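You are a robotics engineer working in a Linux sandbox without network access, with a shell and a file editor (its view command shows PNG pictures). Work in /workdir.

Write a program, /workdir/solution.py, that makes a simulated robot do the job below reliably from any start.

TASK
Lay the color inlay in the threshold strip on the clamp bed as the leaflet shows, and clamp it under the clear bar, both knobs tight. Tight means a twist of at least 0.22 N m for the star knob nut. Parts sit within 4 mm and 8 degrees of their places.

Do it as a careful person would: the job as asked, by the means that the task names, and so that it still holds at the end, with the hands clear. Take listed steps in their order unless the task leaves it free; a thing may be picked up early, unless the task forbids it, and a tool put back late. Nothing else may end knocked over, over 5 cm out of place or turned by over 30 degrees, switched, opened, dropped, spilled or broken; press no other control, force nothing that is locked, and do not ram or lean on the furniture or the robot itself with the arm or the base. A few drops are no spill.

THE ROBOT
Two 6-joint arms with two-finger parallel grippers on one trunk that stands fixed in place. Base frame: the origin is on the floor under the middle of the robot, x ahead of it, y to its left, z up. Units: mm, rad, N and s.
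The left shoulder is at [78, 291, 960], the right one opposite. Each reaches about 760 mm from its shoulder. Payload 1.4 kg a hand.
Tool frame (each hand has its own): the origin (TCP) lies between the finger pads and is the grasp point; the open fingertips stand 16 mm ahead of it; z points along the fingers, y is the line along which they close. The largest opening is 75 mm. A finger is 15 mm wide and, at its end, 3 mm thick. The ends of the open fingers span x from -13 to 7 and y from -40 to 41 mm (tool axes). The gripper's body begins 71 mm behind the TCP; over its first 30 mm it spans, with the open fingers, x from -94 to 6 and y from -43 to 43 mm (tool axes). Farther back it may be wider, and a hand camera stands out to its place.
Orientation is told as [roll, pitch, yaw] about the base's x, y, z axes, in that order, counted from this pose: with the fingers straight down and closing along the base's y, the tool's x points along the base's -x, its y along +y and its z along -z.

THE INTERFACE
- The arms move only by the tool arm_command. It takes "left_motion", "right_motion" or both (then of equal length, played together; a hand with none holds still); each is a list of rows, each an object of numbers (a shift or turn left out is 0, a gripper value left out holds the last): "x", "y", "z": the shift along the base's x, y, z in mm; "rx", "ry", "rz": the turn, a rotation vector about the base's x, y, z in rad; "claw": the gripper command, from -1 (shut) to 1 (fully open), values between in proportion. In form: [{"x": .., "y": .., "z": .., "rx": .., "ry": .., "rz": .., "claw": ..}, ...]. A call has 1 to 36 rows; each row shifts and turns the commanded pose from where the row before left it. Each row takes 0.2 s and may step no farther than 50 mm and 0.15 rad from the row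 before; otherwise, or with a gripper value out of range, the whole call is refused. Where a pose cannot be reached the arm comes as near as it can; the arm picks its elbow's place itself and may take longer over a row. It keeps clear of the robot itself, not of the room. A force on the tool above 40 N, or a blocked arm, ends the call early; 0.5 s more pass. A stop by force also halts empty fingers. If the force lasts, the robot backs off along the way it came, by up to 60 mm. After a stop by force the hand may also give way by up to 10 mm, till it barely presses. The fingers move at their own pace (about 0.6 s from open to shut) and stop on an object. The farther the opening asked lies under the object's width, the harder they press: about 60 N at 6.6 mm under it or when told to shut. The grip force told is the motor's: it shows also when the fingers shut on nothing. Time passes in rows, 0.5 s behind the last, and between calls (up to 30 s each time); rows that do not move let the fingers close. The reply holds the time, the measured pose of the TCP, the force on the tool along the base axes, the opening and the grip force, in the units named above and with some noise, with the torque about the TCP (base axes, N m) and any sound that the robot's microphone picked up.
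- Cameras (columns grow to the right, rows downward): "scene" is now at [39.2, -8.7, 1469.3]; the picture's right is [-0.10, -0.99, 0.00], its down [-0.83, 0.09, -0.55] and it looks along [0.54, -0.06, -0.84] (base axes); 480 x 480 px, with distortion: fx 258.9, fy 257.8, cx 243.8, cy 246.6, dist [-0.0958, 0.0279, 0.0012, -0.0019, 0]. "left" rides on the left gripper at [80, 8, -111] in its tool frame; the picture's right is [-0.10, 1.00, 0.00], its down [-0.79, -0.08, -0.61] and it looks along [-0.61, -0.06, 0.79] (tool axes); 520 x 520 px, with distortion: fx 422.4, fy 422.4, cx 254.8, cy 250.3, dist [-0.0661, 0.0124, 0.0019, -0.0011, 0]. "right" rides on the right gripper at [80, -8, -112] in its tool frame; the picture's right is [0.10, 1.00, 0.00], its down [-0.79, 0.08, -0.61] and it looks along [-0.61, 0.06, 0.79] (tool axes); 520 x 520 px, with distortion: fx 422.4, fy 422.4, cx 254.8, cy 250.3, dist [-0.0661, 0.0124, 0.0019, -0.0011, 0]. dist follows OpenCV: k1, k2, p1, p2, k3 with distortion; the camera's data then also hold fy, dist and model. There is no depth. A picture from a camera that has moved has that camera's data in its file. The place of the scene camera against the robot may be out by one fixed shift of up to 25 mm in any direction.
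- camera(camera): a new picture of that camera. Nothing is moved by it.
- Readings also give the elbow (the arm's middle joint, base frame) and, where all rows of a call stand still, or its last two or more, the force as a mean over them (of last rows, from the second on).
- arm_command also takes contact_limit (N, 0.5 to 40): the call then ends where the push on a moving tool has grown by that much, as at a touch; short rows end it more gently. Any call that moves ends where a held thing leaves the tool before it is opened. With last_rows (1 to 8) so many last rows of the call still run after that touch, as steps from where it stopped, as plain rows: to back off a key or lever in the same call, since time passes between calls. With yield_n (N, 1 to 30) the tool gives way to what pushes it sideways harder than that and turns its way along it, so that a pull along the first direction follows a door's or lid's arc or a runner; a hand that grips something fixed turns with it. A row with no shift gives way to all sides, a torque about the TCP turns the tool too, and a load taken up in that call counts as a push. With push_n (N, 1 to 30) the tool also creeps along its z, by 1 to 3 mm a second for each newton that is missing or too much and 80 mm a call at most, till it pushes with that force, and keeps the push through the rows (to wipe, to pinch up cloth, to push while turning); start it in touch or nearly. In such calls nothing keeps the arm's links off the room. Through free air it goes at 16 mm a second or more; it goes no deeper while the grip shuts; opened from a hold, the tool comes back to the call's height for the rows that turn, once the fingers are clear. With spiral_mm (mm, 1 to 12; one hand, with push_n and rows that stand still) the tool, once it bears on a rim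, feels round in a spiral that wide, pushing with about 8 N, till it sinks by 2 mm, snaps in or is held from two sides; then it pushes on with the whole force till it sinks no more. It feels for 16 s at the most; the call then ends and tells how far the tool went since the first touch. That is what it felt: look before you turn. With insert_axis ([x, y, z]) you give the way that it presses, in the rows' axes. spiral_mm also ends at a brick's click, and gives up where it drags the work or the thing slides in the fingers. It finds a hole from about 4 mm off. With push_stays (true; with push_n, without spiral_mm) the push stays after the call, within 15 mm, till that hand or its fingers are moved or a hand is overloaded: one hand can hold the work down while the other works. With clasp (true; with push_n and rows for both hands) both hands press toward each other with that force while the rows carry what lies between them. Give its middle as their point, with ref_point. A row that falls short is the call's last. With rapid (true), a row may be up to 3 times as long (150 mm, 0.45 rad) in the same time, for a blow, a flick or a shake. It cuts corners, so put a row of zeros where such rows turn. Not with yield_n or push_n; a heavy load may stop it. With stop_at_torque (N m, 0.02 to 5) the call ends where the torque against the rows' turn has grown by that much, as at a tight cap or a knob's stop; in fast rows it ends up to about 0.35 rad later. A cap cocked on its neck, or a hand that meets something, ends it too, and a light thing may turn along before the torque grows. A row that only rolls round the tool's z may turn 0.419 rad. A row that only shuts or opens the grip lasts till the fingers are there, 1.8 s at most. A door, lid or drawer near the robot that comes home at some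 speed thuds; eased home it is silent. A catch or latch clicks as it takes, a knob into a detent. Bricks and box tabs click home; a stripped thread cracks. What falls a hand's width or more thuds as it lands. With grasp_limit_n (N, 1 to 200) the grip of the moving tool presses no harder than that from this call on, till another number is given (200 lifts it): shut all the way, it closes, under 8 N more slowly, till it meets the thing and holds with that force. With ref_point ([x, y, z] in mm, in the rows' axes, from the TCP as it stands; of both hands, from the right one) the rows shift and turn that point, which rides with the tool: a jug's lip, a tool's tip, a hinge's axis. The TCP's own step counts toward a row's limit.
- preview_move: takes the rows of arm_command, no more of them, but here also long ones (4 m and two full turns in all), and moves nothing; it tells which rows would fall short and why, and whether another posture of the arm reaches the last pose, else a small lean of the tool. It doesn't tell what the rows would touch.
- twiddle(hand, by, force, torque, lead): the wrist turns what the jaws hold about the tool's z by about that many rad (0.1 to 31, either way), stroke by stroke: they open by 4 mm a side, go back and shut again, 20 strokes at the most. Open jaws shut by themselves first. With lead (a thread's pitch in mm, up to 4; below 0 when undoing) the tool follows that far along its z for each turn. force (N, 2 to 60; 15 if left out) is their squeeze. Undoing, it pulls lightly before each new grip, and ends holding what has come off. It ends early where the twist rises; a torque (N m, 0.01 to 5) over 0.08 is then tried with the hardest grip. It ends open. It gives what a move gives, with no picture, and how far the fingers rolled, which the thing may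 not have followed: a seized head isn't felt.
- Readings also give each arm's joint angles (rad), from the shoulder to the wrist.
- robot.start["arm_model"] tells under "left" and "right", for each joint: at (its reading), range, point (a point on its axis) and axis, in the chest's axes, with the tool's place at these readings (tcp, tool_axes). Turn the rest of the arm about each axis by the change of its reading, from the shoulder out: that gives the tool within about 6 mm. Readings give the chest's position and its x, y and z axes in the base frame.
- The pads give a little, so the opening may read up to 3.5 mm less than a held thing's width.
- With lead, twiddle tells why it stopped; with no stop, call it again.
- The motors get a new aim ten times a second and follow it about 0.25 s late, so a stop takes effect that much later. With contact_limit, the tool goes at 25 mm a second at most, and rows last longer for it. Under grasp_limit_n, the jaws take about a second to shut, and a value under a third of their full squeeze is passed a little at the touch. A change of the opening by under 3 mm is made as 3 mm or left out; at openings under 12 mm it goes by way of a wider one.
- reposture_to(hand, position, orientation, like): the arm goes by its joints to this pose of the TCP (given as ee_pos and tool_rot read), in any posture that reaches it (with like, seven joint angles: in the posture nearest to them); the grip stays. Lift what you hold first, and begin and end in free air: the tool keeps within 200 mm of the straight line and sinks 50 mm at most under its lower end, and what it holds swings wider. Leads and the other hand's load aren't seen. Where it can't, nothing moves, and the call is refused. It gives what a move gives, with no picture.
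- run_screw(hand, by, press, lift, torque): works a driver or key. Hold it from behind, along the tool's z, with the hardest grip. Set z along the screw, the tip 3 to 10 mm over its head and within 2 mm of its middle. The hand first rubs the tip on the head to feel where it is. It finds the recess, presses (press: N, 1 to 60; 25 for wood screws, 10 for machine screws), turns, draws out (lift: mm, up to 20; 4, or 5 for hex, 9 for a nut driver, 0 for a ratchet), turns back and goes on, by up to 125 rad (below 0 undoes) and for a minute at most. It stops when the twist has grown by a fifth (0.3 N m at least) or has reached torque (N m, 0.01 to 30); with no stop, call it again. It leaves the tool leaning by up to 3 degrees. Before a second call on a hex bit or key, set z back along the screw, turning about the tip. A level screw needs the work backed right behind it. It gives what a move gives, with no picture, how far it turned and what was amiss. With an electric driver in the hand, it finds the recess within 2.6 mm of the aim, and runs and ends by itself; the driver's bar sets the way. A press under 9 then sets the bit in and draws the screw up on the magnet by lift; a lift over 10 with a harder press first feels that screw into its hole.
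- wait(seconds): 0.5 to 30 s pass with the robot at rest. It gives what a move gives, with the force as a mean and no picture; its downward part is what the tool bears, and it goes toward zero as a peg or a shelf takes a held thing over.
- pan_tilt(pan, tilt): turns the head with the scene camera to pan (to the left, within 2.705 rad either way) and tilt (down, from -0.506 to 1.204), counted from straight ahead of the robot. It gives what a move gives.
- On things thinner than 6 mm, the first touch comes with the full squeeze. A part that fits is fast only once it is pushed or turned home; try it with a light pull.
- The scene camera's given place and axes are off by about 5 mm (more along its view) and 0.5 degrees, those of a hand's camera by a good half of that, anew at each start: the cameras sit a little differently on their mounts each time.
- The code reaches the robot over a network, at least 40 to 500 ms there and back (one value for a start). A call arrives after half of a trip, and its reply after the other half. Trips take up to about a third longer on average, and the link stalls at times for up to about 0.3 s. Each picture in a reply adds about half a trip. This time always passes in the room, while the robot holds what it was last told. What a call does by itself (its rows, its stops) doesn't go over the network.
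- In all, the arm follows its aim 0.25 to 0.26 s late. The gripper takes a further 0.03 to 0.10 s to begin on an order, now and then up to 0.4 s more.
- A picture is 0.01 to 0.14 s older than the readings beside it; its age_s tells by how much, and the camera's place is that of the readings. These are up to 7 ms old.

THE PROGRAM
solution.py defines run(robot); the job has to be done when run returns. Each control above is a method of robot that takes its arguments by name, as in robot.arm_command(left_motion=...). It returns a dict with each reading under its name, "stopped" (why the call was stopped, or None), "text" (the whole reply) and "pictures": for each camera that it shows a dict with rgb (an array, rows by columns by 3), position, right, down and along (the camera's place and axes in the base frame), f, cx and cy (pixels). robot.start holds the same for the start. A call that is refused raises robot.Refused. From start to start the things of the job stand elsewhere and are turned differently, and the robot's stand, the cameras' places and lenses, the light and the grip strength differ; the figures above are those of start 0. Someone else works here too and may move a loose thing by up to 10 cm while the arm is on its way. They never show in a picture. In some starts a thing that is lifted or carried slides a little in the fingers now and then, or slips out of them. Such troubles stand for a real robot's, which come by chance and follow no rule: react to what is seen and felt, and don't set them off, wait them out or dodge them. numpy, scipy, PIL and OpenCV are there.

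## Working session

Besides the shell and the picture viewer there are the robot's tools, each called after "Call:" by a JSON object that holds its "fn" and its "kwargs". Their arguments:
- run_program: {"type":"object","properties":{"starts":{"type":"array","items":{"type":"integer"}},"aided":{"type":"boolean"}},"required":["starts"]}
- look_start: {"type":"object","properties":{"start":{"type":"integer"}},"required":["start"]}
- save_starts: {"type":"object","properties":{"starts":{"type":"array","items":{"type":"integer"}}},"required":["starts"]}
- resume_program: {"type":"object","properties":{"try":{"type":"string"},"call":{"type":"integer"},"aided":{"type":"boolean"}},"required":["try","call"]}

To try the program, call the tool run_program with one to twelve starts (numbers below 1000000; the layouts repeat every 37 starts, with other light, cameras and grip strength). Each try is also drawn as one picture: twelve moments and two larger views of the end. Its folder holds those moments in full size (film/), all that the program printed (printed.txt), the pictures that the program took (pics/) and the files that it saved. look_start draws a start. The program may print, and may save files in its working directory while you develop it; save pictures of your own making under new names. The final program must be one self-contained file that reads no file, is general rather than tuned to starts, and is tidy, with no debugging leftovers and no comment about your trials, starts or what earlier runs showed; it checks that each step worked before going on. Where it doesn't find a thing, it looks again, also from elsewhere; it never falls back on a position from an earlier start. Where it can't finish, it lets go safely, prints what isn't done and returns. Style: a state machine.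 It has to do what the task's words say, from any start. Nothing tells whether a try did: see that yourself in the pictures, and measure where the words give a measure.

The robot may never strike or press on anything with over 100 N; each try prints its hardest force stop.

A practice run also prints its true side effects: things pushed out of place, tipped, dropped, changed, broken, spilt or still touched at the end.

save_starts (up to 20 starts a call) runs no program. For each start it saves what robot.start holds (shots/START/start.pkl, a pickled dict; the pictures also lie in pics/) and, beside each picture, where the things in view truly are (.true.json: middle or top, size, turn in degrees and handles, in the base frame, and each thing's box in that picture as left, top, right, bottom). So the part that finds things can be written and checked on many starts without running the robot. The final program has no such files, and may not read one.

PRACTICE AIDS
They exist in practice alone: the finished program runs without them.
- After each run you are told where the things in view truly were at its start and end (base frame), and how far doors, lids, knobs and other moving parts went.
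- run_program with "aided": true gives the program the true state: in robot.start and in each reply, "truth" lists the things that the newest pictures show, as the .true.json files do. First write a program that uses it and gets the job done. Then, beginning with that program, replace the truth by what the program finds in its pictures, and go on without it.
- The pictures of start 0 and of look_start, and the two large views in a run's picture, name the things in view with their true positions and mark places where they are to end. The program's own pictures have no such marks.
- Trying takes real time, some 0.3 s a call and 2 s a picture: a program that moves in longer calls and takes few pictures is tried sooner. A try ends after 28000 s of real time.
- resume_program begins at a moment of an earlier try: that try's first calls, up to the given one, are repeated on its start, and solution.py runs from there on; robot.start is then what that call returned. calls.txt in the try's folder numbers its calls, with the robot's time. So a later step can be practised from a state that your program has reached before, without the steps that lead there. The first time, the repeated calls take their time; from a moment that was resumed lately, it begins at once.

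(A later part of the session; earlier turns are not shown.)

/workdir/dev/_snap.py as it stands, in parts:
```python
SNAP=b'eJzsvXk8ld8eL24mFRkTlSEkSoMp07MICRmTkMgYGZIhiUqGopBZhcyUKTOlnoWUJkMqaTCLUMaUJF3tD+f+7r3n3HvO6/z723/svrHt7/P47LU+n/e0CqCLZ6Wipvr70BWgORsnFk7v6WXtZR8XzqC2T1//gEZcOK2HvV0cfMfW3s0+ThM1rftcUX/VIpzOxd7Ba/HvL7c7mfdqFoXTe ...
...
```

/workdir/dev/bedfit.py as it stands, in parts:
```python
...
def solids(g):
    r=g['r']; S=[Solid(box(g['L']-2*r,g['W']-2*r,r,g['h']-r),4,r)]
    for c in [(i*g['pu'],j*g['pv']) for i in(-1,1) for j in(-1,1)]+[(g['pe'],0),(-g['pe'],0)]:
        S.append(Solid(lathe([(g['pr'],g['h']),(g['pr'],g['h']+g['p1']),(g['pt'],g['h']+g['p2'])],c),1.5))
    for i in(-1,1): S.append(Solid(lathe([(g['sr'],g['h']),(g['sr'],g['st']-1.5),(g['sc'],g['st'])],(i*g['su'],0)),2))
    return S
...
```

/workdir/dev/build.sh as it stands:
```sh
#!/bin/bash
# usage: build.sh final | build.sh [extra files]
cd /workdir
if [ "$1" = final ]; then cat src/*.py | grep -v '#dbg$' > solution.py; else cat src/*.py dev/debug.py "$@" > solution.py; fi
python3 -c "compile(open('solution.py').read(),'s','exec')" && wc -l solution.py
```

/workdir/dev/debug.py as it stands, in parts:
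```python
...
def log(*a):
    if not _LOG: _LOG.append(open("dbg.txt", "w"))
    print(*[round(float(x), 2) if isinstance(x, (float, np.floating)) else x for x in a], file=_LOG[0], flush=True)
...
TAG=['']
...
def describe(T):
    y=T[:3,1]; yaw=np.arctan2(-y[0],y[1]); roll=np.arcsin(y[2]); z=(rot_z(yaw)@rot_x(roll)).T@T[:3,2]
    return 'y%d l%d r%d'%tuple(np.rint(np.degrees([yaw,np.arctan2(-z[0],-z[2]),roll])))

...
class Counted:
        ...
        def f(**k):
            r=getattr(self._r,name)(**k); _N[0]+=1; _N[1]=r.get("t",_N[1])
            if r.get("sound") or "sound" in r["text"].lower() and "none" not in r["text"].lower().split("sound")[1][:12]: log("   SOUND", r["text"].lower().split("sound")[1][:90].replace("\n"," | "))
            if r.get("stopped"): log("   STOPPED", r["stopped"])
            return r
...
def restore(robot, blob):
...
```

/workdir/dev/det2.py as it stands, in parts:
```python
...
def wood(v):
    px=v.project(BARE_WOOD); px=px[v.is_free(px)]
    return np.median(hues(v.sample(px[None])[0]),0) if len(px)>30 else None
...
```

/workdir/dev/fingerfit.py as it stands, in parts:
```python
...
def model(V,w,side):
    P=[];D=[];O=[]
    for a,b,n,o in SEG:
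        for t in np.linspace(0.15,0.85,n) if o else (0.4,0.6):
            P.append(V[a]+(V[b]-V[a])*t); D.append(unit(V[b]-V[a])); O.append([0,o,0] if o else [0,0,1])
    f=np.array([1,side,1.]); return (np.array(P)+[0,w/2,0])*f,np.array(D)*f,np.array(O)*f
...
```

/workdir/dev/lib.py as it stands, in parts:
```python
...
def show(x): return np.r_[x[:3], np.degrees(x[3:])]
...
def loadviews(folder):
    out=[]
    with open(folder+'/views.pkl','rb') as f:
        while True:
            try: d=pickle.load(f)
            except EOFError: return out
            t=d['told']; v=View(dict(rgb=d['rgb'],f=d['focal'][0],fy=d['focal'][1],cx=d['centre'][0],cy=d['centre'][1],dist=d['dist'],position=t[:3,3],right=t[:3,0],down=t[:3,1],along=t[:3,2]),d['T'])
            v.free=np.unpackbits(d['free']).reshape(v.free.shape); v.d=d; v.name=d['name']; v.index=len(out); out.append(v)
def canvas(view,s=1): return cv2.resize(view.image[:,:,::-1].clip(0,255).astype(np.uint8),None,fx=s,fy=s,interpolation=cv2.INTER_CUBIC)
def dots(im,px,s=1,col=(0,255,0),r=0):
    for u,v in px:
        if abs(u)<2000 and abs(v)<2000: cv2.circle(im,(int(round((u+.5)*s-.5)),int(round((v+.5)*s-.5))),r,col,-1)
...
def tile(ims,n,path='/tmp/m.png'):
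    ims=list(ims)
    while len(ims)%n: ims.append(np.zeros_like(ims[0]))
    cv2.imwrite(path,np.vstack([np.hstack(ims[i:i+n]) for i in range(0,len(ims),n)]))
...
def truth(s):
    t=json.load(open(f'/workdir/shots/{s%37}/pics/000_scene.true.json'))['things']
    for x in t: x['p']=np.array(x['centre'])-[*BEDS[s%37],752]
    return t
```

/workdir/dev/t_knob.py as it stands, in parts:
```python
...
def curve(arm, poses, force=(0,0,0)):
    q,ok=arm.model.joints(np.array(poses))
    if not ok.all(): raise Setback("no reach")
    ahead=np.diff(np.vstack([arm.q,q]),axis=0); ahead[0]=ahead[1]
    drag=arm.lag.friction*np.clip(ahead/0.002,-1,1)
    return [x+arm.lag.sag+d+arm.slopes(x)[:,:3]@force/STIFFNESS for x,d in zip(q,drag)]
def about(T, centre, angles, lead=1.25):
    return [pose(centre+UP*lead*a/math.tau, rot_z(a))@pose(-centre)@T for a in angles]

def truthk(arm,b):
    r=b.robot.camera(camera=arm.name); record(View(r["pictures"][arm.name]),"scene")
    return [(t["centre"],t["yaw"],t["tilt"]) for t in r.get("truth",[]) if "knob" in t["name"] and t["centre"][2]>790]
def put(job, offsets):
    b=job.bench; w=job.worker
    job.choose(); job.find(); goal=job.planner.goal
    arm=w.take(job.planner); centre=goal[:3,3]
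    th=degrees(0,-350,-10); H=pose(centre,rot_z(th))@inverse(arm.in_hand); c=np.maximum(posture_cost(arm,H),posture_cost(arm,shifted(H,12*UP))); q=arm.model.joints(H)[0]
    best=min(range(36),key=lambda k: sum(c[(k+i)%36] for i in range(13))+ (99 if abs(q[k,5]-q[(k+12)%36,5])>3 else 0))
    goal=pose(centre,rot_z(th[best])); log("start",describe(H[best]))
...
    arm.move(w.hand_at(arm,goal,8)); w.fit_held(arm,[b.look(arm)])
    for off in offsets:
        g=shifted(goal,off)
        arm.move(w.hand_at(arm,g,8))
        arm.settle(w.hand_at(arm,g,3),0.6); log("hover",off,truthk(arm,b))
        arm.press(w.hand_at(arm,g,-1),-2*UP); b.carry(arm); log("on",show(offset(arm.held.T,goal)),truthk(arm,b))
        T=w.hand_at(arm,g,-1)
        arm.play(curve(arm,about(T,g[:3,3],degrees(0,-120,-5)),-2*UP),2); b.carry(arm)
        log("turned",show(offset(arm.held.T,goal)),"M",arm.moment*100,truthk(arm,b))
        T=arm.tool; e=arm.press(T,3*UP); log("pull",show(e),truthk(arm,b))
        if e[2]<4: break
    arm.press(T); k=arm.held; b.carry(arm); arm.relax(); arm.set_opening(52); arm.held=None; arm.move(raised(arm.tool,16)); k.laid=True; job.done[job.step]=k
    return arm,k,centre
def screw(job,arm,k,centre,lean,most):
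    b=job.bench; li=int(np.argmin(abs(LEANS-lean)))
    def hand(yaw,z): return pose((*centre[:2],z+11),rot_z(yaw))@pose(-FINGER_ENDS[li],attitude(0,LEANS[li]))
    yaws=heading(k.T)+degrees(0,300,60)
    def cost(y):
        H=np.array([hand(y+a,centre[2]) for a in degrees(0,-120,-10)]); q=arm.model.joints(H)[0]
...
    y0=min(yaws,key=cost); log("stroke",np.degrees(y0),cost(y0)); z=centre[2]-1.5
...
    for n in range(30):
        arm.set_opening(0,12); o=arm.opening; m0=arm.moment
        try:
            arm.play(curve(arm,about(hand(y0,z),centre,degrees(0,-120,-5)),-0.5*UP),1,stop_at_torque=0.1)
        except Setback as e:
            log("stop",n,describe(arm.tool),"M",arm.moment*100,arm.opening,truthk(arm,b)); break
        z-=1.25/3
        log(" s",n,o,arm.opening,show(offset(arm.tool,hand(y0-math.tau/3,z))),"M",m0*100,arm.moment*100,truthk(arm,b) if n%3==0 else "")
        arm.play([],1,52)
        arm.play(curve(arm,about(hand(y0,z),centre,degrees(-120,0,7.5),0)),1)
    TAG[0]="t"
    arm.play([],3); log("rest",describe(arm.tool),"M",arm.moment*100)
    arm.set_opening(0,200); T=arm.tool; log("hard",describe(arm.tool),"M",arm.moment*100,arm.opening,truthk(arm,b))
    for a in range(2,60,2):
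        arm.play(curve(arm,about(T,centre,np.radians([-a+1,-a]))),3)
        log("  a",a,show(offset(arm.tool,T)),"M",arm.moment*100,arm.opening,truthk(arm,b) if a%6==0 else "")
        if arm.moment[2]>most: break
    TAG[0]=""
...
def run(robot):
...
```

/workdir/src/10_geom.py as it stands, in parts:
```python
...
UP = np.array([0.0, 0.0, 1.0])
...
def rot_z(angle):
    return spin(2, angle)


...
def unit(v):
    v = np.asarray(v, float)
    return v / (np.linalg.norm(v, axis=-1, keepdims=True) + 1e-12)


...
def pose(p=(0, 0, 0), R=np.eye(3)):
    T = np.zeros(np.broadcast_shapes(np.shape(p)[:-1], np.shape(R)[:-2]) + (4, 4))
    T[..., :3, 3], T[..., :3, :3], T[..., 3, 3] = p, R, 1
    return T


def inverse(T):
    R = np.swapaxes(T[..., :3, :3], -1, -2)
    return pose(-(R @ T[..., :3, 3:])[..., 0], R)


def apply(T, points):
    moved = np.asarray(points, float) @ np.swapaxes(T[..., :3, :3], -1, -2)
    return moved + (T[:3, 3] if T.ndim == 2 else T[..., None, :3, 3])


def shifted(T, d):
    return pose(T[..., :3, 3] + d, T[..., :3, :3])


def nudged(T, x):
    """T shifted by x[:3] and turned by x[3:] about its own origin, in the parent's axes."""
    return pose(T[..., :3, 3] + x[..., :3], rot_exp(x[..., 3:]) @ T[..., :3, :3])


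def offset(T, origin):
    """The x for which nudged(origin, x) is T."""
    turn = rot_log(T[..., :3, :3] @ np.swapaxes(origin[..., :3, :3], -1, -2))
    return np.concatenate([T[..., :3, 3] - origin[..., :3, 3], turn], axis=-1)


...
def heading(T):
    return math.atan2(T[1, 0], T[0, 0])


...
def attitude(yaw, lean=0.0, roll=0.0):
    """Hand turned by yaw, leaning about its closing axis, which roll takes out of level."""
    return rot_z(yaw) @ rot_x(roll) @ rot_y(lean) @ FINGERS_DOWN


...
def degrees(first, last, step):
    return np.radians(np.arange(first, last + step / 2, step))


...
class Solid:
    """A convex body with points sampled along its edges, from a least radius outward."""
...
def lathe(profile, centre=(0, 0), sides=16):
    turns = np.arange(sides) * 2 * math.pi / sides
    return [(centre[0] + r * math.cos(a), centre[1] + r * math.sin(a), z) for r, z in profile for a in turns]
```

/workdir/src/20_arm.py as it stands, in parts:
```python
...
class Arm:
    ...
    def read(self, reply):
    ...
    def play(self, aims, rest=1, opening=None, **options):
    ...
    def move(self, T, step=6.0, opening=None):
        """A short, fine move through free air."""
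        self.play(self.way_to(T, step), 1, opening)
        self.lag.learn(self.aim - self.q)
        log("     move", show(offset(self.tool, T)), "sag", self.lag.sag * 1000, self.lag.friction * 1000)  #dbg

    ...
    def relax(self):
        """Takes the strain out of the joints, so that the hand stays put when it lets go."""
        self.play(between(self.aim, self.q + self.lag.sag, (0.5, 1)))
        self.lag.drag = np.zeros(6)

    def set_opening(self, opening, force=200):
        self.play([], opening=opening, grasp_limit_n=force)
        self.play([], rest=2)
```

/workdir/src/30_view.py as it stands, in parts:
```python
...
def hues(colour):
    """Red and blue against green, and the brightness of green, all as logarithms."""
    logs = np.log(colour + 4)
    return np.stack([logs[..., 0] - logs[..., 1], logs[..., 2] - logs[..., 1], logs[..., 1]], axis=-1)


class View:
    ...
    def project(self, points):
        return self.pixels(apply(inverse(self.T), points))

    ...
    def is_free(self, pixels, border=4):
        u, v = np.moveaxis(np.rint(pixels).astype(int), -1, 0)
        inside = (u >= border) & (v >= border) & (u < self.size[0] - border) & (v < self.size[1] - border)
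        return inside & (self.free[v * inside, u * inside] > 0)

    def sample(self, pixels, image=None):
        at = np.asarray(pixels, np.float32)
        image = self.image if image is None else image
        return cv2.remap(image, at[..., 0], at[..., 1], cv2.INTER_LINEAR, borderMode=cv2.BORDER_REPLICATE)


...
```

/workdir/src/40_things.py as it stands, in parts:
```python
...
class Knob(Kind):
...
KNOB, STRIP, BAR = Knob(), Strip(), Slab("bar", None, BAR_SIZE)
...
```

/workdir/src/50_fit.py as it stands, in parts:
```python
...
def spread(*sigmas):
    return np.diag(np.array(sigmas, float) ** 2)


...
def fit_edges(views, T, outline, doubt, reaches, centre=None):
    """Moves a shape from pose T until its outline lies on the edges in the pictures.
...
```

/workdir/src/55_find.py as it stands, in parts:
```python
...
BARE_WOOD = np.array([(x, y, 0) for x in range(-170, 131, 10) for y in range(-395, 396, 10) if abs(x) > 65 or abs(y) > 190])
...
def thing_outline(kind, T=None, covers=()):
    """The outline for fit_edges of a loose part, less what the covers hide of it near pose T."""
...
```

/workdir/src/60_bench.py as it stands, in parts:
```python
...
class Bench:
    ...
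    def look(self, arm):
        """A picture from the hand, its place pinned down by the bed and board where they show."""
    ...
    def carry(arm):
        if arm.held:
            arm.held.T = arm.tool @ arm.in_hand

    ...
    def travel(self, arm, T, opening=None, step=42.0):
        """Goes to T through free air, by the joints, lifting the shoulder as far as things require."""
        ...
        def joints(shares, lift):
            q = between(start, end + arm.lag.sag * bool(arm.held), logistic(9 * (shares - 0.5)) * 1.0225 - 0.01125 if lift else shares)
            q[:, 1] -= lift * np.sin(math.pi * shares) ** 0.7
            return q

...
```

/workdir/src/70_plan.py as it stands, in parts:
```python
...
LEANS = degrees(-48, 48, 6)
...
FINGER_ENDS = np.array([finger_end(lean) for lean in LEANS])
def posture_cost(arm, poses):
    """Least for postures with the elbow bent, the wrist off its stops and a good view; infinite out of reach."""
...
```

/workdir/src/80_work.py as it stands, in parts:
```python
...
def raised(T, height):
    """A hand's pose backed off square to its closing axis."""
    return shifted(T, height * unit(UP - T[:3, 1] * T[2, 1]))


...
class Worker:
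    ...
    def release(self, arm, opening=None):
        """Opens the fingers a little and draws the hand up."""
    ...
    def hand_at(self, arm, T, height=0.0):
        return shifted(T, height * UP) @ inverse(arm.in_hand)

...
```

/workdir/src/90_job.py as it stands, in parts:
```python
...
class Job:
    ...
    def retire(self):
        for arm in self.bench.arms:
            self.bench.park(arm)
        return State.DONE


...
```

```bash
cd /workdir && python3 - <<'E'
s=open('dev/t_knob.py').read()
s=s.replace("H=pose(centre,rot_z(th))@inverse(arm.in_hand); c=posture_cost(arm,H);","H=pose(centre,rot_z(th))@inverse(arm.in_hand); c=np.maximum(posture_cost(arm,H),posture_cost(arm,shifted(H,12*UP)));")
s=s.replace("b.travel(arm,w.hand_at(arm,goal,25))","b.travel(arm,w.hand_at(arm,goal,14))")
s=s.replace("b.travel(arm,raised(hand(y0,z),30),52)","b.travel(arm,raised(hand(y0,z),20),52)")
s=s.replace("return posture_cost(arm,H).max()+","return posture_cost(arm,H).max()+posture_cost(arm,shifted(H[0],20*UP))+")
s=s.replace("k=arm.held; w.release(arm);","k=arm.held; b.carry(arm); arm.relax(); arm.set_opening(52); arm.held=None; arm.move(raised(arm.tool,16));")
s=s.replace("job.worker.release(arm,55);","arm.relax(); arm.set_opening(55); arm.move(raised(arm.tool,18));")
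open('dev/t_knob.py','w').write(s)
E
dev/build.sh dev/_snap.py dev/t_knob.py
```

```text
2157 solution.py
```

Call:
{"fn": "resume_program", "kwargs": {"try": "019_start5", "call": 544, "aided": true}}

```text
start 5: the program crashed; ended at 1490 s after 124 calls; force stops 0; side effects: none; picture: runs/022_start5/film.png
truly, at the start (base frame, mm): grooved threshold strip middle [338.0, 91.0, 757.0], turned 90.0 degrees; blue inlay piece middle [428.0, 342.0, 758.0], turned -26.0 degrees; blue inlay piece middle [574.0, -265.0, 758.0], turned -108.0 degrees; brown inlay piece middle [446.0, -298.0, 758.0], turned -145.0 degrees; brown inlay piece middle [509.0, -241.0, 758.0], turned -178.0 degrees; green inlay piece middle [381.0, -132.0, 758.0], turned 78.0 degrees; green inlay piece middle [609.0, 323.0, 758.0], turned 34.0 degrees; pink inlay piece middle [535.0, 474.0, 758.0], turned -86.0 degrees; pink inlay piece middle [471.0, 485.0, 756.0], turned -110.0 degrees; black inlay piece middle [510.0, 303.0, 758.0], turned 70.0 degrees; black inlay piece middle [330.0, -362.0, 746.0], turned 77.0 degrees; clear pressure bar middle [617.0, 80.0, 758.0], turned -90.0 degrees; star knob nut middle [544.0, 409.0, 763.0], turned 45.0 degrees; star knob nut middle [590.0, -197.0, 763.0], turned 148.0 degrees; folded crew t-shirt middle [521.0, -709.0, 769.0], turned -89.0 degrees; folded crew t-shirt middle [538.0, -704.0, 749.0], turned -91.0 degrees
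truly, at the end (base frame, mm): grooved threshold strip middle [517.0, 80.0, 778.0], turned 90.0 degrees; blue inlay piece middle [517.0, 93.0, 787.0], turned -93.0 degrees; blue inlay piece middle [517.0, 68.0, 787.0], turned 90.0 degrees; brown inlay piece middle [518.0, 44.0, 787.0], turned -89.0 degrees; brown inlay piece middle [518.0, 118.0, 787.0], turned 90.0 degrees; green inlay piece middle [518.0, 19.0, 787.0], turned -90.0 degrees; green inlay piece middle [517.0, 142.0, 787.0], turned 90.0 degrees; pink inlay piece middle [517.0, 165.0, 787.0], turned -90.0 degrees; pink inlay piece middle [518.0, -4.0, 787.0], turned 90.0 degrees; black inlay piece middle [517.0, 186.0, 787.0], turned 90.0 degrees; black inlay piece middle [518.0, -25.0, 787.0], turned -90.0 degrees; clear pressure bar middle [517.0, 81.0, 799.0], turned -90.0 degrees; star knob nut middle [517.0, 232.0, 822.0], turned -8.0 degrees; star knob nut middle [518.0, -72.0, 823.0], turned 91.0 degrees; inlay clamp bed middle [517.0, 80.0, 782.0], turned -90.0 degrees; inlay parts board middle [497.0, 80.0, 746.0], turned -90.0 degrees
Traceback (most recent call last):
  File "solution.py", line 2156, in run
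    screw(job,*put(job,[(5,0,0),(4,0,0),(3,0,0),(2,0,0),(1,0,0),(0,0,0)]),0,2.0)
    ~~~~~^^^^^^^^^^^^^^^^^^^^^^^^^^^^^^^^^^^^^^^^^^^^^^^^^^^^^^^^^^^^^^^^^^^^^^^
  File "solution.py", line 2133, in screw
    b.travel(arm,raised(hand(y0,z),20),52); b.look(arm); arm.move(hand(y0,z+5)); arm.move(hand(y0,z))
    ~~~~~~~~^^^^^^^^^^^^^^^^^^^^^^^^^^^^^^
  File "solution.py", line 1359, in travel
    raise Setback(f"the {arm.name} arm does not reach there")
<run_path>.Setback: the right arm does not reach there
```

```bash
cd /workdir && d=$(ls -d runs/* | tail -1); echo $d; cut -c1-200 $d/dbg.txt | grep -v -E "  move|  press|^look|^plan|at grip"
```

```text
runs/022_start5
  found knob 15.99 0.94 [ 27.7 329.5  11.5] 45.97 0.0
  closed 34.4 [-0.6  1.3 -0.4  0.3  0.   0.2]
  held 0.6 28 moved [0.1 0.1 0.6 1.  0.4 1. ] opening 34.4
start y-9 l-1 r1
  held 0.75 36 moved [-0.6  0.   0.6 -0.6 -1.4 -0.4] opening 34.4
hover (0, 0, 0) [([519.0, 232.0, 829.0], -69.0, 2)]
on [-0.7  0.1 -2.1  0.1  0.2 -0. ] [([517.0, 232.0, 824.0], -69.0, 0)]
turned [  -0.1    0.9   -2.    -0.8    0.5 -119.8] M [2. 2. 3.] [([517.0, 232.0, 823.0], 171.0, 0)]
pull [ 0.6  0.1  1.   0.2  0.5 -0.1] [([517.0, 232.0, 823.0], 171.0, 0)]
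stroke 410.13 1.36
 s 0 34.4 34.4 [-1.1  0.9 -1.   0.2  0.9  0.2] M [-3.  0. -3.] [  6. -16.   9.] [([517.0, 232.0, 823.0], 51.0, 0)]
   STOPPED stopped in row 3 (left hand): the torque grew by the amount asked; the commanded pose is now the measured one
stop 1 y50 l-24 r0 M [14.  5. -2.] 34.4 [([517.0, 232.0, 823.0], 50.0, 0)]
rest y50 l-24 r0 M [5. 5. 2.]
hard y50 l-24 r0 M [ 2.  3. -2.] 34.1 [([517.0, 232.0, 823.0], 50.0, 0)]
  a 2 [-0.   0.2  0.3  0.1  0.  -1.2] M [2. 9. 4.] 34.1 
  a 4 [-0.1  0.2  0.5  0.   0.  -3.4] M [ 2. -1.  3.] 34.1 
  a 6 [-0.2  0.1  0.5  0.   0.1 -5.1] M [-2.  0.  2.] 34.1 [([517.0, 232.0, 823.0], 45.0, 0)]
  a 8 [-0.5  0.2  0.5  0.1  0.1 -7.2] M [2. 8. 0.] 34.1 
  a 10 [-0.6 -0.1  0.4 -0.   0.1 -9. ] M [  3. -14.   6.] 34.1 
  a 12 [ -1.1  -0.    0.4  -0.    0.1 -11.2] M [ 1.  2. 10.] 34.1 [([517.0, 232.0, 823.0], 39.0, 0)]
  a 14 [ -1.    0.4   0.4  -0.1   0.2 -13. ] M [-11. -39.   7.] 34.1 
  a 16 [ -1.3   0.5   0.5  -0.1   0.1 -15.3] M [1. 2. 4.] 34.1 
  a 18 [ -1.2   0.9   0.2  -0.1   0.3 -17. ] M [-14. -52.   6.] 34.1 [([517.0, 232.0, 823.0], 33.0, 0)]
  a 20 [ -1.4   0.8   0.2  -0.2   0.4 -18.8] M [-11. -44.   8.] 34.1 
  a 22 [ -1.5   1.    0.2  -0.3   0.5 -21. ] M [-17. -39.   8.] 34.1 
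  a 24 [ -1.6   1.2   0.2  -0.4   0.5 -23. ] M [-11. -40.   4.] 34.1 [([517.0, 232.0, 823.0], 27.0, 0)]
  a 26 [ -1.6   1.2   0.3  -0.3   0.5 -24.9] M [ -2. -23.   4.] 34.1 
  a 28 [ -1.6   1.3   0.2  -0.4   0.6 -27.2] M [  1. -23.   4.] 34.1 
  a 30 [ -1.6   1.5   0.2  -0.4   0.7 -28.6] M [-23. -50.   9.] 34.1 [([517.0, 232.0, 823.0], 21.0, 0)]
  a 32 [ -1.9   1.7   0.3  -0.4   0.5 -31.4] M [3. 8. 6.] 34.1 
  a 34 [ -2.1   1.9   0.4  -0.4   0.6 -33.1] M [-10. -24.   5.] 34.1 
  a 36 [ -2.1   2.    0.4  -0.5   0.7 -35. ] M [ -8. -24.   4.] 34.1 [([517.0, 232.0, 823.0], 14.0, 0)]
  a 38 [ -2.2   2.1   0.3  -0.6   0.7 -36.9] M [-13. -30.   4.] 34.1 
  a 40 [ -2.3   2.3   0.2  -0.5   0.6 -39.5] M [-12.   2.   8.] 34.1 
  a 42 [ -2.3   2.5   0.3  -0.6   0.8 -41.2] M [ -7. -26.   6.] 34.1 [([517.0, 232.0, 823.0], 8.0, 0)]
  a 44 [ -2.1   3.1   0.2  -0.6   0.7 -43.4] M [5. 1. 5.] 34.1 
  a 46 [ -2.2   3.    0.1  -0.5   0.7 -45.1] M [ 3. 14.  6.] 34.1 
  a 48 [ -2.2   3.3   0.1  -0.6   0.8 -47.4] M [ -3. -24.   6.] 34.1 [([517.0, 232.0, 823.0], 2.0, 0)]
  a 50 [ -2.2   3.4   0.1  -0.6   0.9 -49.3] M [-20. -25.   3.] 34.1 
  a 52 [ -2.1   3.5   0.2  -0.7   0.9 -51.3] M [-20. -23.   3.] 34.1 
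  a 54 [ -2.6   3.3   0.2  -0.6   0.8 -53.6] M [5. 2. 4.] 34.1 [([517.0, 232.0, 822.0], -4.0, 0)]
  a 56 [ -2.5   3.7   0.3  -0.8   0.8 -55.3] M [7. 2. 1.] 34.1 
  a 58 [ -2.4   4.    0.1  -0.7   0.8 -57.6] M [ 8. -1.  6.] 34.1 
end [([517.0, 232.0, 822.0], -8.0, 0)]
  found knob 16.45 0.9 [  72.7 -277.9   11.5] 27.87 0.0
  closed 34.1 [-0.7 -1.3  1.2 -0.   0.1 -0.3]
  held 0.57 26 moved [-0.8 -0.6 -0.4 -0.2 -1.6  0.3] opening 34.1
start y90 l-22 r0
  held 0.54 25 moved [ 0.1 -0.1 -0.1  0.   0.2 -0.1] opening 34.1
hover (5, 0, 0) [([517.0, 232.0, 822.0], -8.0, 0), ([522.0, -70.0, 827.0], -150.0, 1)]
on [ 4.5 -0.9  0.1 -0.2  0.1 -0. ] [([517.0, 232.0, 822.0], -8.0, 0), ([521.0, -71.0, 824.0], -150.0, 1)]
turned [  -1.1    0.5   -2.1   -1.5    2.1 -119.8] M [ 19. -14.   2.] [([517.0, 232.0, 822.0], -8.0, 0), ([518.0, -72.0, 823.0], 91.0, 0)]
pull [ 0.3 -0.6  1.   0.1  0.  -0. ] [([517.0, 232.0, 822.0], -8.0, 0), ([518.0, -72.0, 823.0], 91.0, 0)]
stroke -29.9 inf
```

```bash
cd /workdir && python3 - <<'E'
s=open('dev/t_knob.py').read()
s=s[:s.index('def screw')]+'''
def screw(job,arm,k,centre,leans,most,stop):
    b=job.bench
    def hand(yaw,z,li): return pose((*centre[:2],z+11),rot_z(yaw))@pose(-FINGER_ENDS[li],attitude(0,LEANS[li]))
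    def cost(y,li):
        H=np.array([hand(y+a,centre[2],li) for a in degrees(0,-140,-10)]); q=arm.model.joints(H)[0]
        return posture_cost(arm,H).max()+posture_cost(arm,shifted(H[0],20*UP))+99*(abs(np.diff(q[:,5])).max()>1)
    y0,li=min(itertools.product(heading(k.T)+degrees(0,300,60),leans),key=lambda a:cost(*a)); log("stroke",np.degrees(y0),np.degrees(LEANS[li]),cost(y0,li)); z=centre[2]-1.5
    b.travel(arm,raised(hand(y0,z,li),20),52); b.look(arm); arm.move(hand(y0,z+5,li)); arm.move(hand(y0,z,li))
    for n in range(24):
        arm.set_opening(0,12); o=arm.opening; m0=arm.moment
        try:
            arm.play(curve(arm,about(hand(y0,z,li),centre,degrees(0,-120,-5)),-0.5*UP),1,**({"stop_at_torque":stop} if stop else {}))
        except Setback as e:
            log("stop",n,describe(arm.tool),"M",arm.moment*100,arm.opening,truthk(arm,b)); break
        z=max(z-1.25/3,53.1)
        log(" s",n,o,arm.opening,show(offset(arm.tool,hand(y0-math.tau/3,z,li))),"M",m0*100,arm.moment*100,truthk(arm,b)[-1:] if n%3==0 or n>13 else "")
        if arm.moment[2]>0.25: break
        arm.play([],1,52)
        arm.play(curve(arm,about(hand(y0,z,li),centre,degrees(-120,0,7.5),0)),1)
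    TAG[0]="t"
    arm.play([],3); log("rest",describe(arm.tool),"M",arm.moment*100)
    arm.set_opening(0,200); T=arm.tool; log("hard",describe(arm.tool),"M",arm.moment*100,arm.opening,truthk(arm,b))
    for a in range(2,50,2):
        try: arm.play(curve(arm,about(T,centre,np.radians([-a+1,-a]))),3)
        except Setback: break
        log("  a",a,show(offset(arm.tool,T)),"M",arm.moment*100,arm.opening,truthk(arm,b)[-1:] if a%6==0 else "")
        if arm.moment[2]>most: break
    TAG[0]=""
    arm.relax(); arm.set_opening(55); arm.move(raised(arm.tool,18)); log("end",truthk(arm,b))
def run(robot):
    job,state=restore(robot,SNAP)
    screw(job,*put(job,[(0,0,0)]),[4],0.4,0.2)
    screw(job,*put(job,[(0,0,0)]),range(len(LEANS)),2.0,0.2)
    job.retire()
'''
open('dev/t_knob.py','w').write(s)
E
dev/build.sh dev/_snap.py dev/t_knob.py
```

```text
2159 solution.py
```

Call:
{"fn": "resume_program", "kwargs": {"try": "019_start5", "call": 544, "aided": true}}

```text
start 5: the program crashed; ended at 1802 s after 204 calls; force stops 1, the hardest at 139 N; side effects: il bar is still touched; il knob is still touched; picture: runs/023_start5/film.png
truly, at the start (base frame, mm): grooved threshold strip middle [338.0, 91.0, 757.0], turned 90.0 degrees; blue inlay piece middle [428.0, 342.0, 758.0], turned -26.0 degrees; blue inlay piece middle [574.0, -265.0, 758.0], turned -108.0 degrees; brown inlay piece middle [446.0, -298.0, 758.0], turned -145.0 degrees; brown inlay piece middle [509.0, -241.0, 758.0], turned -178.0 degrees; green inlay piece middle [381.0, -132.0, 758.0], turned 78.0 degrees; green inlay piece middle [609.0, 323.0, 758.0], turned 34.0 degrees; pink inlay piece middle [535.0, 474.0, 758.0], turned -86.0 degrees; pink inlay piece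 middle [471.0, 485.0, 756.0], turned -110.0 degrees; black inlay piece middle [510.0, 303.0, 758.0], turned 70.0 degrees; black inlay piece middle [330.0, -362.0, 746.0], turned 77.0 degrees; clear pressure bar middle [617.0, 80.0, 758.0], turned -90.0 degrees; star knob nut middle [544.0, 409.0, 763.0], turned 45.0 degrees; star knob nut middle [590.0, -197.0, 763.0], turned 148.0 degrees; folded crew t-shirt middle [521.0, -709.0, 769.0], turned -89.0 degrees; folded crew t-shirt middle [538.0, -704.0, 749.0], turned -91.0 degrees
truly, at the end (base frame, mm): grooved threshold strip middle [517.0, 80.0, 778.0], turned 90.0 degrees; blue inlay piece middle [517.0, 92.0, 787.0], turned -92.0 degrees; blue inlay piece middle [517.0, 68.0, 787.0], turned 90.0 degrees; brown inlay piece middle [517.0, 43.0, 787.0], turned -89.0 degrees; brown inlay piece middle [517.0, 116.0, 787.0], turned 90.0 degrees; green inlay piece middle [518.0, 18.0, 787.0], turned -90.0 degrees; green inlay piece middle [517.0, 140.0, 787.0], turned 90.0 degrees; pink inlay piece middle [517.0, 163.0, 787.0], turned -90.0 degrees; pink inlay piece middle [518.0, -5.0, 787.0], turned 90.0 degrees; black inlay piece middle [517.0, 184.0, 787.0], turned 90.0 degrees; black inlay piece middle [517.0, -26.0, 787.0], turned -90.0 degrees; clear pressure bar middle [509.0, 81.0, 811.0], turned -94.0 degrees; star knob nut middle [518.0, 232.0, 813.0], turned -112.0 degrees; star knob nut middle [531.0, -63.0, 833.0], turned 170.0 degrees; inlay clamp bed middle [517.0, 80.0, 782.0], turned -90.0 degrees; inlay parts board middle [497.0, 80.0, 746.0], turned -90.0 degrees
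Traceback (most recent call last):
  File "solution.py", line 2158, in run
    screw(job,*put(job,[(0,0,0)]),range(len(LEANS)),2.0,0.2)
               ~~~^^^^^^^^^^^^^^^
  File "solution.py", line 2119, in put
    arm.play(curve(arm,about(T,g[:3,3],degrees(0,-120,-5)),-2*UP),2); b.carry(arm)
    ~~~~~~~~^^^^^^^^^^^^^^^^^^^^^^^^^^^^^^^^^^^^^^^^^^^^^^^^^^^^^^^^
  File "solution.py", line 418, in play
    raise Setback(f"the {self.name} arm was stopped: {reply['stopped']}")
<run_path>.Setback: the right arm was stopped: stopped in row 11 (right hand): the force on the tool passed its limit at 139 N (the readings are from after the stop); the commanded pose is now the measured one
```

```bash
cd /workdir && d=$(ls -d runs/* | tail -1); echo $d; cut -c1-170 $d/dbg.txt | grep -v -E "  move|  press|^look|^plan|at grip|held|found|closed|hover"
```

```text
runs/023_start5
start y61 l1 r0
on [-0.2  0.2 -2.6 -0.1  0.3 -0.1] [([517.0, 232.0, 824.0], 0.0, 0)]
turned [   0.7   -0.6   -2.1   -0.8   -1.2 -119.7] M [2. 2. 6.] [([517.0, 232.0, 823.0], -118.0, 0)]
pull [-0.4  0.8  0.5 -0.1  0.1 -0.1] [([517.0, 232.0, 823.0], -119.0, 0)]
stroke 60.3 -24.0 1.36
 s 0 34.4 34.4 [-1.1 -0.8 -1.1  0.1  0.4 -0.1] M [-2. -3.  2.] [ -2. -19.  -1.] [([517.0, 232.0, 823.0], 121.0, 0)]
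 s 1 34.4 34.4 [-0.6  1.1 -0.8  0.2  0.3  0.1] M [-3. -2.  0.] [12. -9.  5.] 
 s 2 34.4 34.4 [-1.1  1.5 -1.5  0.2  0.1  0.3] M [-2.  2. -5.] [ 13. -25.   9.] 
 s 3 34.4 34.7 [-0.8  0.  -0.6  0.1  0.2  0.3] M [-7. -9. -2.] [ 10. -22.   6.] [([517.0, 232.0, 821.0], 121.0, 0)]
 s 4 34.4 34.4 [-0.3  0.3 -0.4  0.4  0.4  0.2] M [-1.  1.  0.] [ 15. -19.   4.] 
 s 5 34.4 34.4 [-0.3  0.2  0.1  0.4  0.1  0.3] M [-3.  0.  0.] [ 20. -12.   6.] 
 s 6 34.4 34.4 [-0.8  0.1 -0.1  0.2  0.1  0.1] M [-5. -3.  2.] [10.  2.  0.] [([517.0, 232.0, 820.0], 121.0, 0)]
 s 7 34.4 34.4 [-1.3  0.4 -0.5  0.5  0.   0.2] M [-2. -3. -4.] [11.  1.  4.] 
 s 8 34.4 34.4 [-1.2  0.6 -1.2  0.5  0.3  0.4] M [ -8. -13.  -3.] [ 13. -29.   7.] 
 s 9 34.4 34.4 [-1.3 -0.9 -2.1  0.6  0.1  0.2] M [ -9. -17.  -1.] [ -2. -13.   0.] [([517.0, 232.0, 819.0], 121.0, 0)]
 s 10 34.4 34.4 [-1.6 -0.7 -3.9  0.9  0.2  0.3] M [-1.  0.  1.] [-2. -7.  1.] 
 s 11 34.4 34.4 [-1.8  0.7 -2.4  0.8  0.2  0.7] M [ -8. -12.  -1.] [ 5. -8.  5.] 
 s 12 34.4 34.4 [-1.5  1.2 -2.1  0.9  0.4  0.2] M [-10. -10.   1.] [  9. -27.   7.] [([517.0, 232.0, 818.0], 121.0, 0)]
 s 13 34.4 34.4 [-1.3  0.4 -3.   0.7  0.2  0.6] M [-2.  4. -2.] [ 1. 17. -1.] 
 s 14 34.4 34.4 [-2.1  1.4 -3.3  1.2  0.5  1. ] M [2. 7. 3.] [ 8. 10.  4.] [([517.0, 232.0, 817.0], -118.0, 0)]
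 s 15 34.4 34.4 [-2.3 -0.  -3.7  0.9  0.6  0.5] M [-13. -19.   3.] [  5. -27.   4.] [([517.0, 232.0, 816.0], 122.0, 0)]
 s 16 34.4 34.4 [-2.2  1.1 -3.2  0.9  0.6  0.6] M [-3. -8.  2.] [ 14. -17.   5.] [([517.0, 232.0, 816.0], 2.0, 0)]
 s 17 34.7 34.4 [-2.   0.5 -3.8  1.   0.6  0.5] M [-2. -6.  1.] [  6. -21.   3.] [([517.0, 232.0, 816.0], -118.0, 0)]
 s 18 34.4 34.4 [-2.1  0.7 -2.8  1.1  0.2  0.7] M [-6. -9.  6.] [ 5. -9.  5.] [([518.0, 232.0, 815.0], 122.0, 0)]
 s 19 34.4 34.4 [-2.1  0.6 -3.8  1.2  0.3  0.6] M [5. 0. 3.] [ 7. -8.  4.] [([518.0, 232.0, 815.0], 2.0, 0)]
 s 20 34.4 34.4 [-2.2  0.8 -4.1  1.2  0.4  0.7] M [ -6. -12.   0.] [  5. -13.   4.] [([518.0, 232.0, 814.0], -118.0, 0)]
 s 21 34.4 34.4 [-2.   1.5 -3.   1.1  0.2  0.8] M [-1. -5.  1.] [ 3. -1.  8.] [([518.0, 232.0, 814.0], 122.0, 0)]
 s 22 34.4 34.4 [-2.8  1.5 -4.8  1.3  0.4  0.8] M [-3. -6.  4.] [ 5. -3.  6.] [([518.0, 232.0, 814.0], 3.0, 0)]
 s 23 34.7 34.7 [-1.9  1.5 -4.6  0.7  0.7  2.1] M [-14. -15.  -2.] [  8. -19.  32.] [([518.0, 232.0, 813.0], -115.0, 0)]
rest y-58 l-23 r0 M [  7. -11.  19.]
hard y-58 l-23 r0 M [ 10. -29.  34.] 34.1 [([518.0, 232.0, 813.0], -115.0, 0)]
  a 2 [-0.   0.  -0.1  0.1  0.1 -0. ] M [ 14. -67.  51.] 34.1 
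end [([518.0, 232.0, 813.0], -115.0, 0)]
start y90 l-22 r0
on [ 7.7 10.6 18.6  2.6 -2.1  0.2] [([518.0, 232.0, 813.0], -114.0, 0), ([527.0, -59.0, 854.0], -150.0, 8)]
   STOPPED stopped in row 11 (right hand): the force on the tool passed its limit at 139 N (the readings are from after the stop); the commanded pose is now the measured 
```

```bash
cd /workdir
python3 - <<'E'
exec(open('/workdir/dev/lib.py').read())
V=loadviews('runs/023_start5'); print(len(V))
tile([canvas(V[i])[:380][::-1,::-1] for i in (-9,-4,-3)],3)
E
cat > /tmp/k.py <<'E'
exec(open('/workdir/dev/fake.py').read())
S=[]
for run in ('019_start5','019_start4','018_start3'):
    s=int(run.split('start')[1]); V=loadviews('/workdir/runs/'+run); K=[t for t in truth(s) if 'knob' in t['name']]; wood={}
    for v in V[1:60]:
        px=v.project(BARE_WOOD); px=px[v.is_free(px)]
        if len(px)>25: wood[v.name]=np.median(hues(v.sample(px[None])[0]),axis=0)
        v.wood=wood.get(v.name)
        for t in K:
            T=pose(t['p']*[1,1,0],rot_z(np.radians(t['yaw'])))
            d=np.linalg.norm(v.T[:3,3]-t['p'])
            if v.d['pinned'] and v.wood is not None and d<270 and v.is_free(v.project(apply(T,KNOB.corners)),8).all(): S.append((v,T,d))
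print(len(S))
def model(R,a,h0,ch,top=23):
    turns=degrees(-20,20,8); k=Knob()
    ring=lambda r,z:[(s*(r-a+a*np.cos(6*t))*np.cos(t),s*(r-a+a*np.cos(6*t))*np.sin(t),z) for t in turns for s in (1,-1)]
    pair=np.array(ring(R,h0)+ring(R,top-ch)+(ring(R-ch,top) if ch else []))
    k.edged=[Solid(pair@rot_z(t),4.0,beyond=R-3.2-ch) for t in degrees(0,120,60)]; k.solids=k.edged+k.solids[3:]
    return k
for p in [(19.5,2.2,13,0),(19.5,2.2,11,0),(19.5,2.2,9,0),(19.5,2.2,11,0,22),(19.5,2.2,9,0,22),(19.5,2.2,9,0,21.3),(19.5,2.2,8,0,22),(19.2,2.2,9,0,22),(19.8,2.2,9,0,22),(19.5,1.9,9,0,22),(19.5,2.5,9,0,22),(19.5,2.2,9,1.2)]:
    k=model(*p); F=[fit_edges([v],T,thing_outline(k),spread(3,3,.1,.002,.002,.1),(6,3,2,2)) for v,T,d in S]
    along=[(f.T[:3,3]-T[:3,3])@unit((T[:3,3]-v.T[:3,3])*[1,1,0]) for f,(v,T,d) in zip(F,S)]
    print(p, np.round([np.mean([f.share for f in F]),np.mean([f.count for f in F]),np.mean(along),np.std(along)],2).tolist())
E
python3 /tmp/k.py
```

```text
30
3
(19.5, 2.2, 13, 0) [0.67, 42.67, -0.85, 0.32]
(19.5, 2.2, 11, 0) [0.56, 41.33, 0.29, 0.18]
(19.5, 2.2, 9, 0) [0.52, 39.0, -0.67, 0.26]
(19.5, 2.2, 11, 0, 22) [0.71, 45.0, 0.62, 0.27]
(19.5, 2.2, 9, 0, 22) [0.58, 43.0, 0.73, 0.2]
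(19.5, 2.2, 9, 0, 21.3) [0.68, 50.0, 1.53, 0.28]
(19.5, 2.2, 8, 0, 22) [0.53, 39.67, 0.29, 0.39]
(19.2, 2.2, 9, 0, 22) [0.63, 47.0, 0.69, 0.11]
(19.8, 2.2, 9, 0, 22) [0.51, 38.0, 0.03, 0.67]
(19.5, 1.9, 9, 0, 22) [0.49, 41.33, 0.61, 0.5]
(19.5, 2.5, 9, 0, 22) [0.63, 48.0, 0.76, 0.04]
(19.5, 2.2, 9, 1.2) [0.58, 85.67, 0.4, 0.18]
```

View /tmp/m.png

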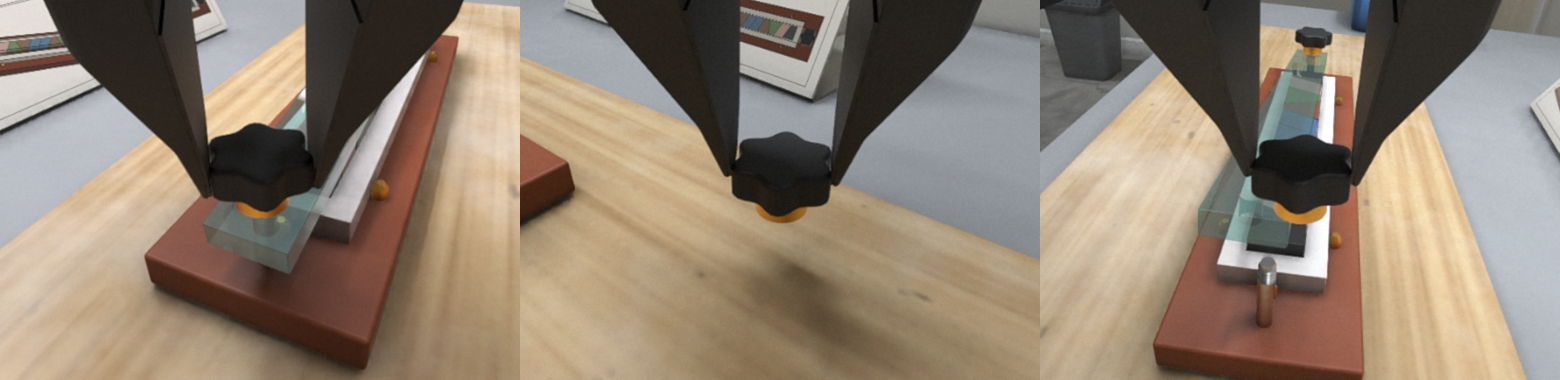

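```bash
cd /workdir && cat > /tmp/k2.py <<'E'
exec(open('/workdir/dev/fake.py').read())
np.set_printoptions(precision=2)
A=loadviews('/workdir/runs/020_start5'); B=loadviews('/workdir/runs/023_start5')
print([(v.index,v.name) for v in B if v.name!='scene'])
def held(v,yaw=0): 
    t=v.d['tool']; y=t[:3,1]; return pose(t[:3,3]+t[:3,2]*14-18*UP,rot_z(np.arctan2(-y[0],y[1])))
S=[(A[0],pose((27.7,329.6,0),rot_z(np.radians(44.5))),1),(A[1],held(A[1]),0),(B[-5],pose((72.7,-277.9,0),rot_z(np.radians(28))),1),(B[-4],held(B[-4]),0)]
C=[]
for v,T,_ in S:
    s=4; g=cv2.resize(v.image[...,0],None,fx=s,fy=s,interpolation=cv2.INTER_CUBIC); fr=cv2.resize(v.free,None,fx=s,fy=s,interpolation=0)
    c=(v.project(apply(T,17*UP))*s).astype(int); m=((g<(g[c[1],c[0]]+np.percentile(g[c[1]-250:c[1]+250,c[0]-250:c[0]+250],70))/2.1)&(fr>0)).astype(np.uint8)
    n,l=cv2.connectedComponents(m); ct=max(cv2.findContours((l==l[c[1],c[0]]).astype(np.uint8),0,1)[0],key=len)[::6,0]
    px=(ct+.5)/s-.5; px=px[cv2.erode(v.free,np.ones((5,5)))[px[:,1].round().astype(int),px[:,0].round().astype(int)]>0]; C.append(px)
th=degrees(0,358,2)
def layers(p):
    R,a,b,h0,f,f0=p; r=R-a-b+a*np.cos(6*th)+b*np.cos(12*th)
    L=[(h0,f0),(h0+f0,0),*[(z,0) for z in np.linspace(h0+f0,23-f,8)[1:]],(23-.5*f,.134*f),(23-.134*f,.5*f),(23,f)]
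    return [np.c_[(r-d)*np.cos(th),(r-d)*np.sin(th),0*th+z] for z,d in L]
def res(x):
    out=[]
    for i,((v,T,rest),px) in enumerate(zip(S,C)):
        d=x[6+6*i:12+6*i]; M=nudged(T,d*[1,1,1,.05,.05,.05]); P=[np.float32(v.project(apply(M,l))) for l in layers(x[:6])]
        out+=[max(cv2.pointPolygonTest(p,(float(u),float(w)),True) for p in P) for u,w in px]
        out+=list(d*([0,0,30,30,30,0] if rest else [.01,.01,.01,1,1,0]))
    return np.array(out+[x[5]*.5])
r=least_squares(res,np.r_[19.5,2.2,0,10,1.5,0.1,np.zeros(24)],loss='soft_l1',f_scale=.4,diff_step=None,x_scale=1.,max_nfev=25,jac=lambda x:np.array([(res(x+.03*e)-res(x-.03*e))/.06 for e in np.eye(len(x))]).T)
print(r.x[:6],r.x[6:].reshape(-1,6),np.median(abs(r.fun)))
ims=[]
for i,((v,T,rest),px) in enumerate(zip(S,C)):
    M=nudged(T,r.x[6+6*i:12+6*i]*[1,1,1,.05,.05,.05]); s=3; im=(255*(canvas(v,s)/255.)**.6).astype(np.uint8); L=layers(r.x[:6])
    dots(im,px,s,(0,0,255),1); dots(im,v.project(apply(M,np.vstack([L[0],L[-1]]))),s); dots(im,v.project(apply(M,lathe([(10,0)],sides=60))),s,(255,0,0))
    c=(v.project(apply(M,14*UP))*s).astype(int); ims.append(im[c[1]-195:c[1]+195,c[0]-195:c[0]+195][::-1,::-1])
tile(ims,4)
E
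python3 /tmp/k2.py
```

```text
[(0, 'left'), (1, 'left'), (2, 'left'), (7, 'left'), (25, 'right'), (26, 'right'), (27, 'right')]
[19.89  2.33  0.11  7.44 -0.01  0.  ] [[-0.73  0.58 -0.   -0.    0.   -0.01]
 [-0.53  1.66 -8.79 -3.9  -0.59 -0.05]
 [-7.19 -3.55  0.02  0.78 -0.29 -0.83]
 [ 3.26  1.95 -3.96 -1.73  3.27  0.27]] 1.3160037997393528
```

View /tmp/m.png

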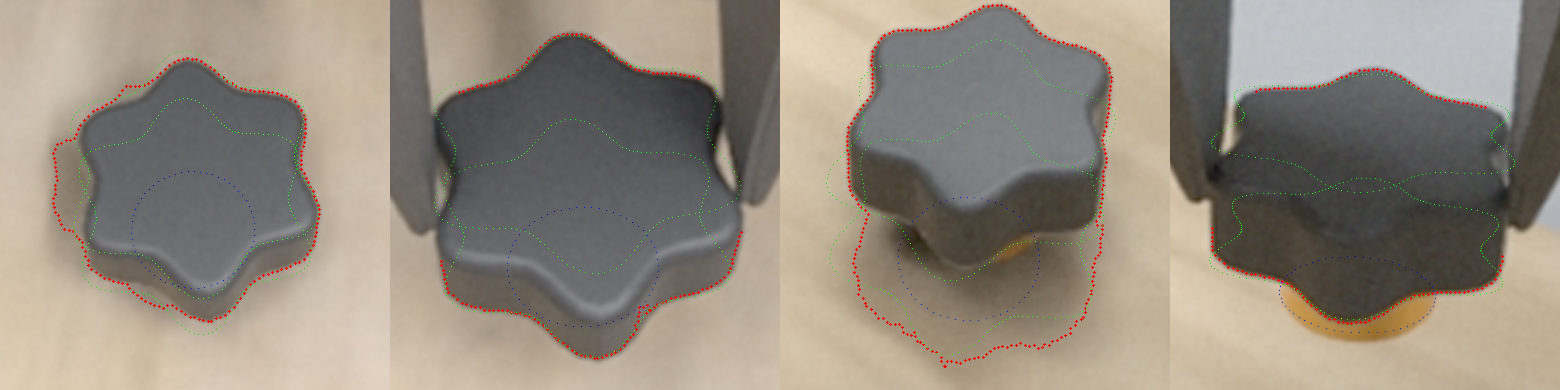

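```bash
cd /workdir && python3 - <<'E'
s=open('/tmp/k2.py').read()
s=s.replace("; C.append(px)","; G=np.linalg.norm(np.gradient(v.image[...,0]),axis=0); g=v.sample(px[None],G)[0]; C.append(px[g>0.5*np.percentile(g,90)])")
s=s.replace("[0,0,30,30,30,0] if rest else [.01,.01,.01,1,1,0]","[0,0,300,300,300,0] if rest else [.01,.01,3,10,10,0]")
s=s.replace("t[:3,2]*14-18*UP","t[:3,2]*14-19.5*UP")
open('/tmp/k2.py','w').write(s)
E
python3 /tmp/k2.py
```

```text
[(0, 'left'), (1, 'left'), (2, 'left'), (7, 'left'), (25, 'right'), (26, 'right'), (27, 'right')]
[19.38  1.89  0.06 10.85  2.01  0.84] [[-0.08  0.65 -0.   -0.    0.    0.13]
 [-0.35  0.95 -3.2  -0.    0.04 -0.05]
 [ 0.88  0.27  0.   -0.   -0.    0.02]
 [ 3.51  1.87 -2.6   0.02 -0.02  0.03]] 0.14031767631323167
```

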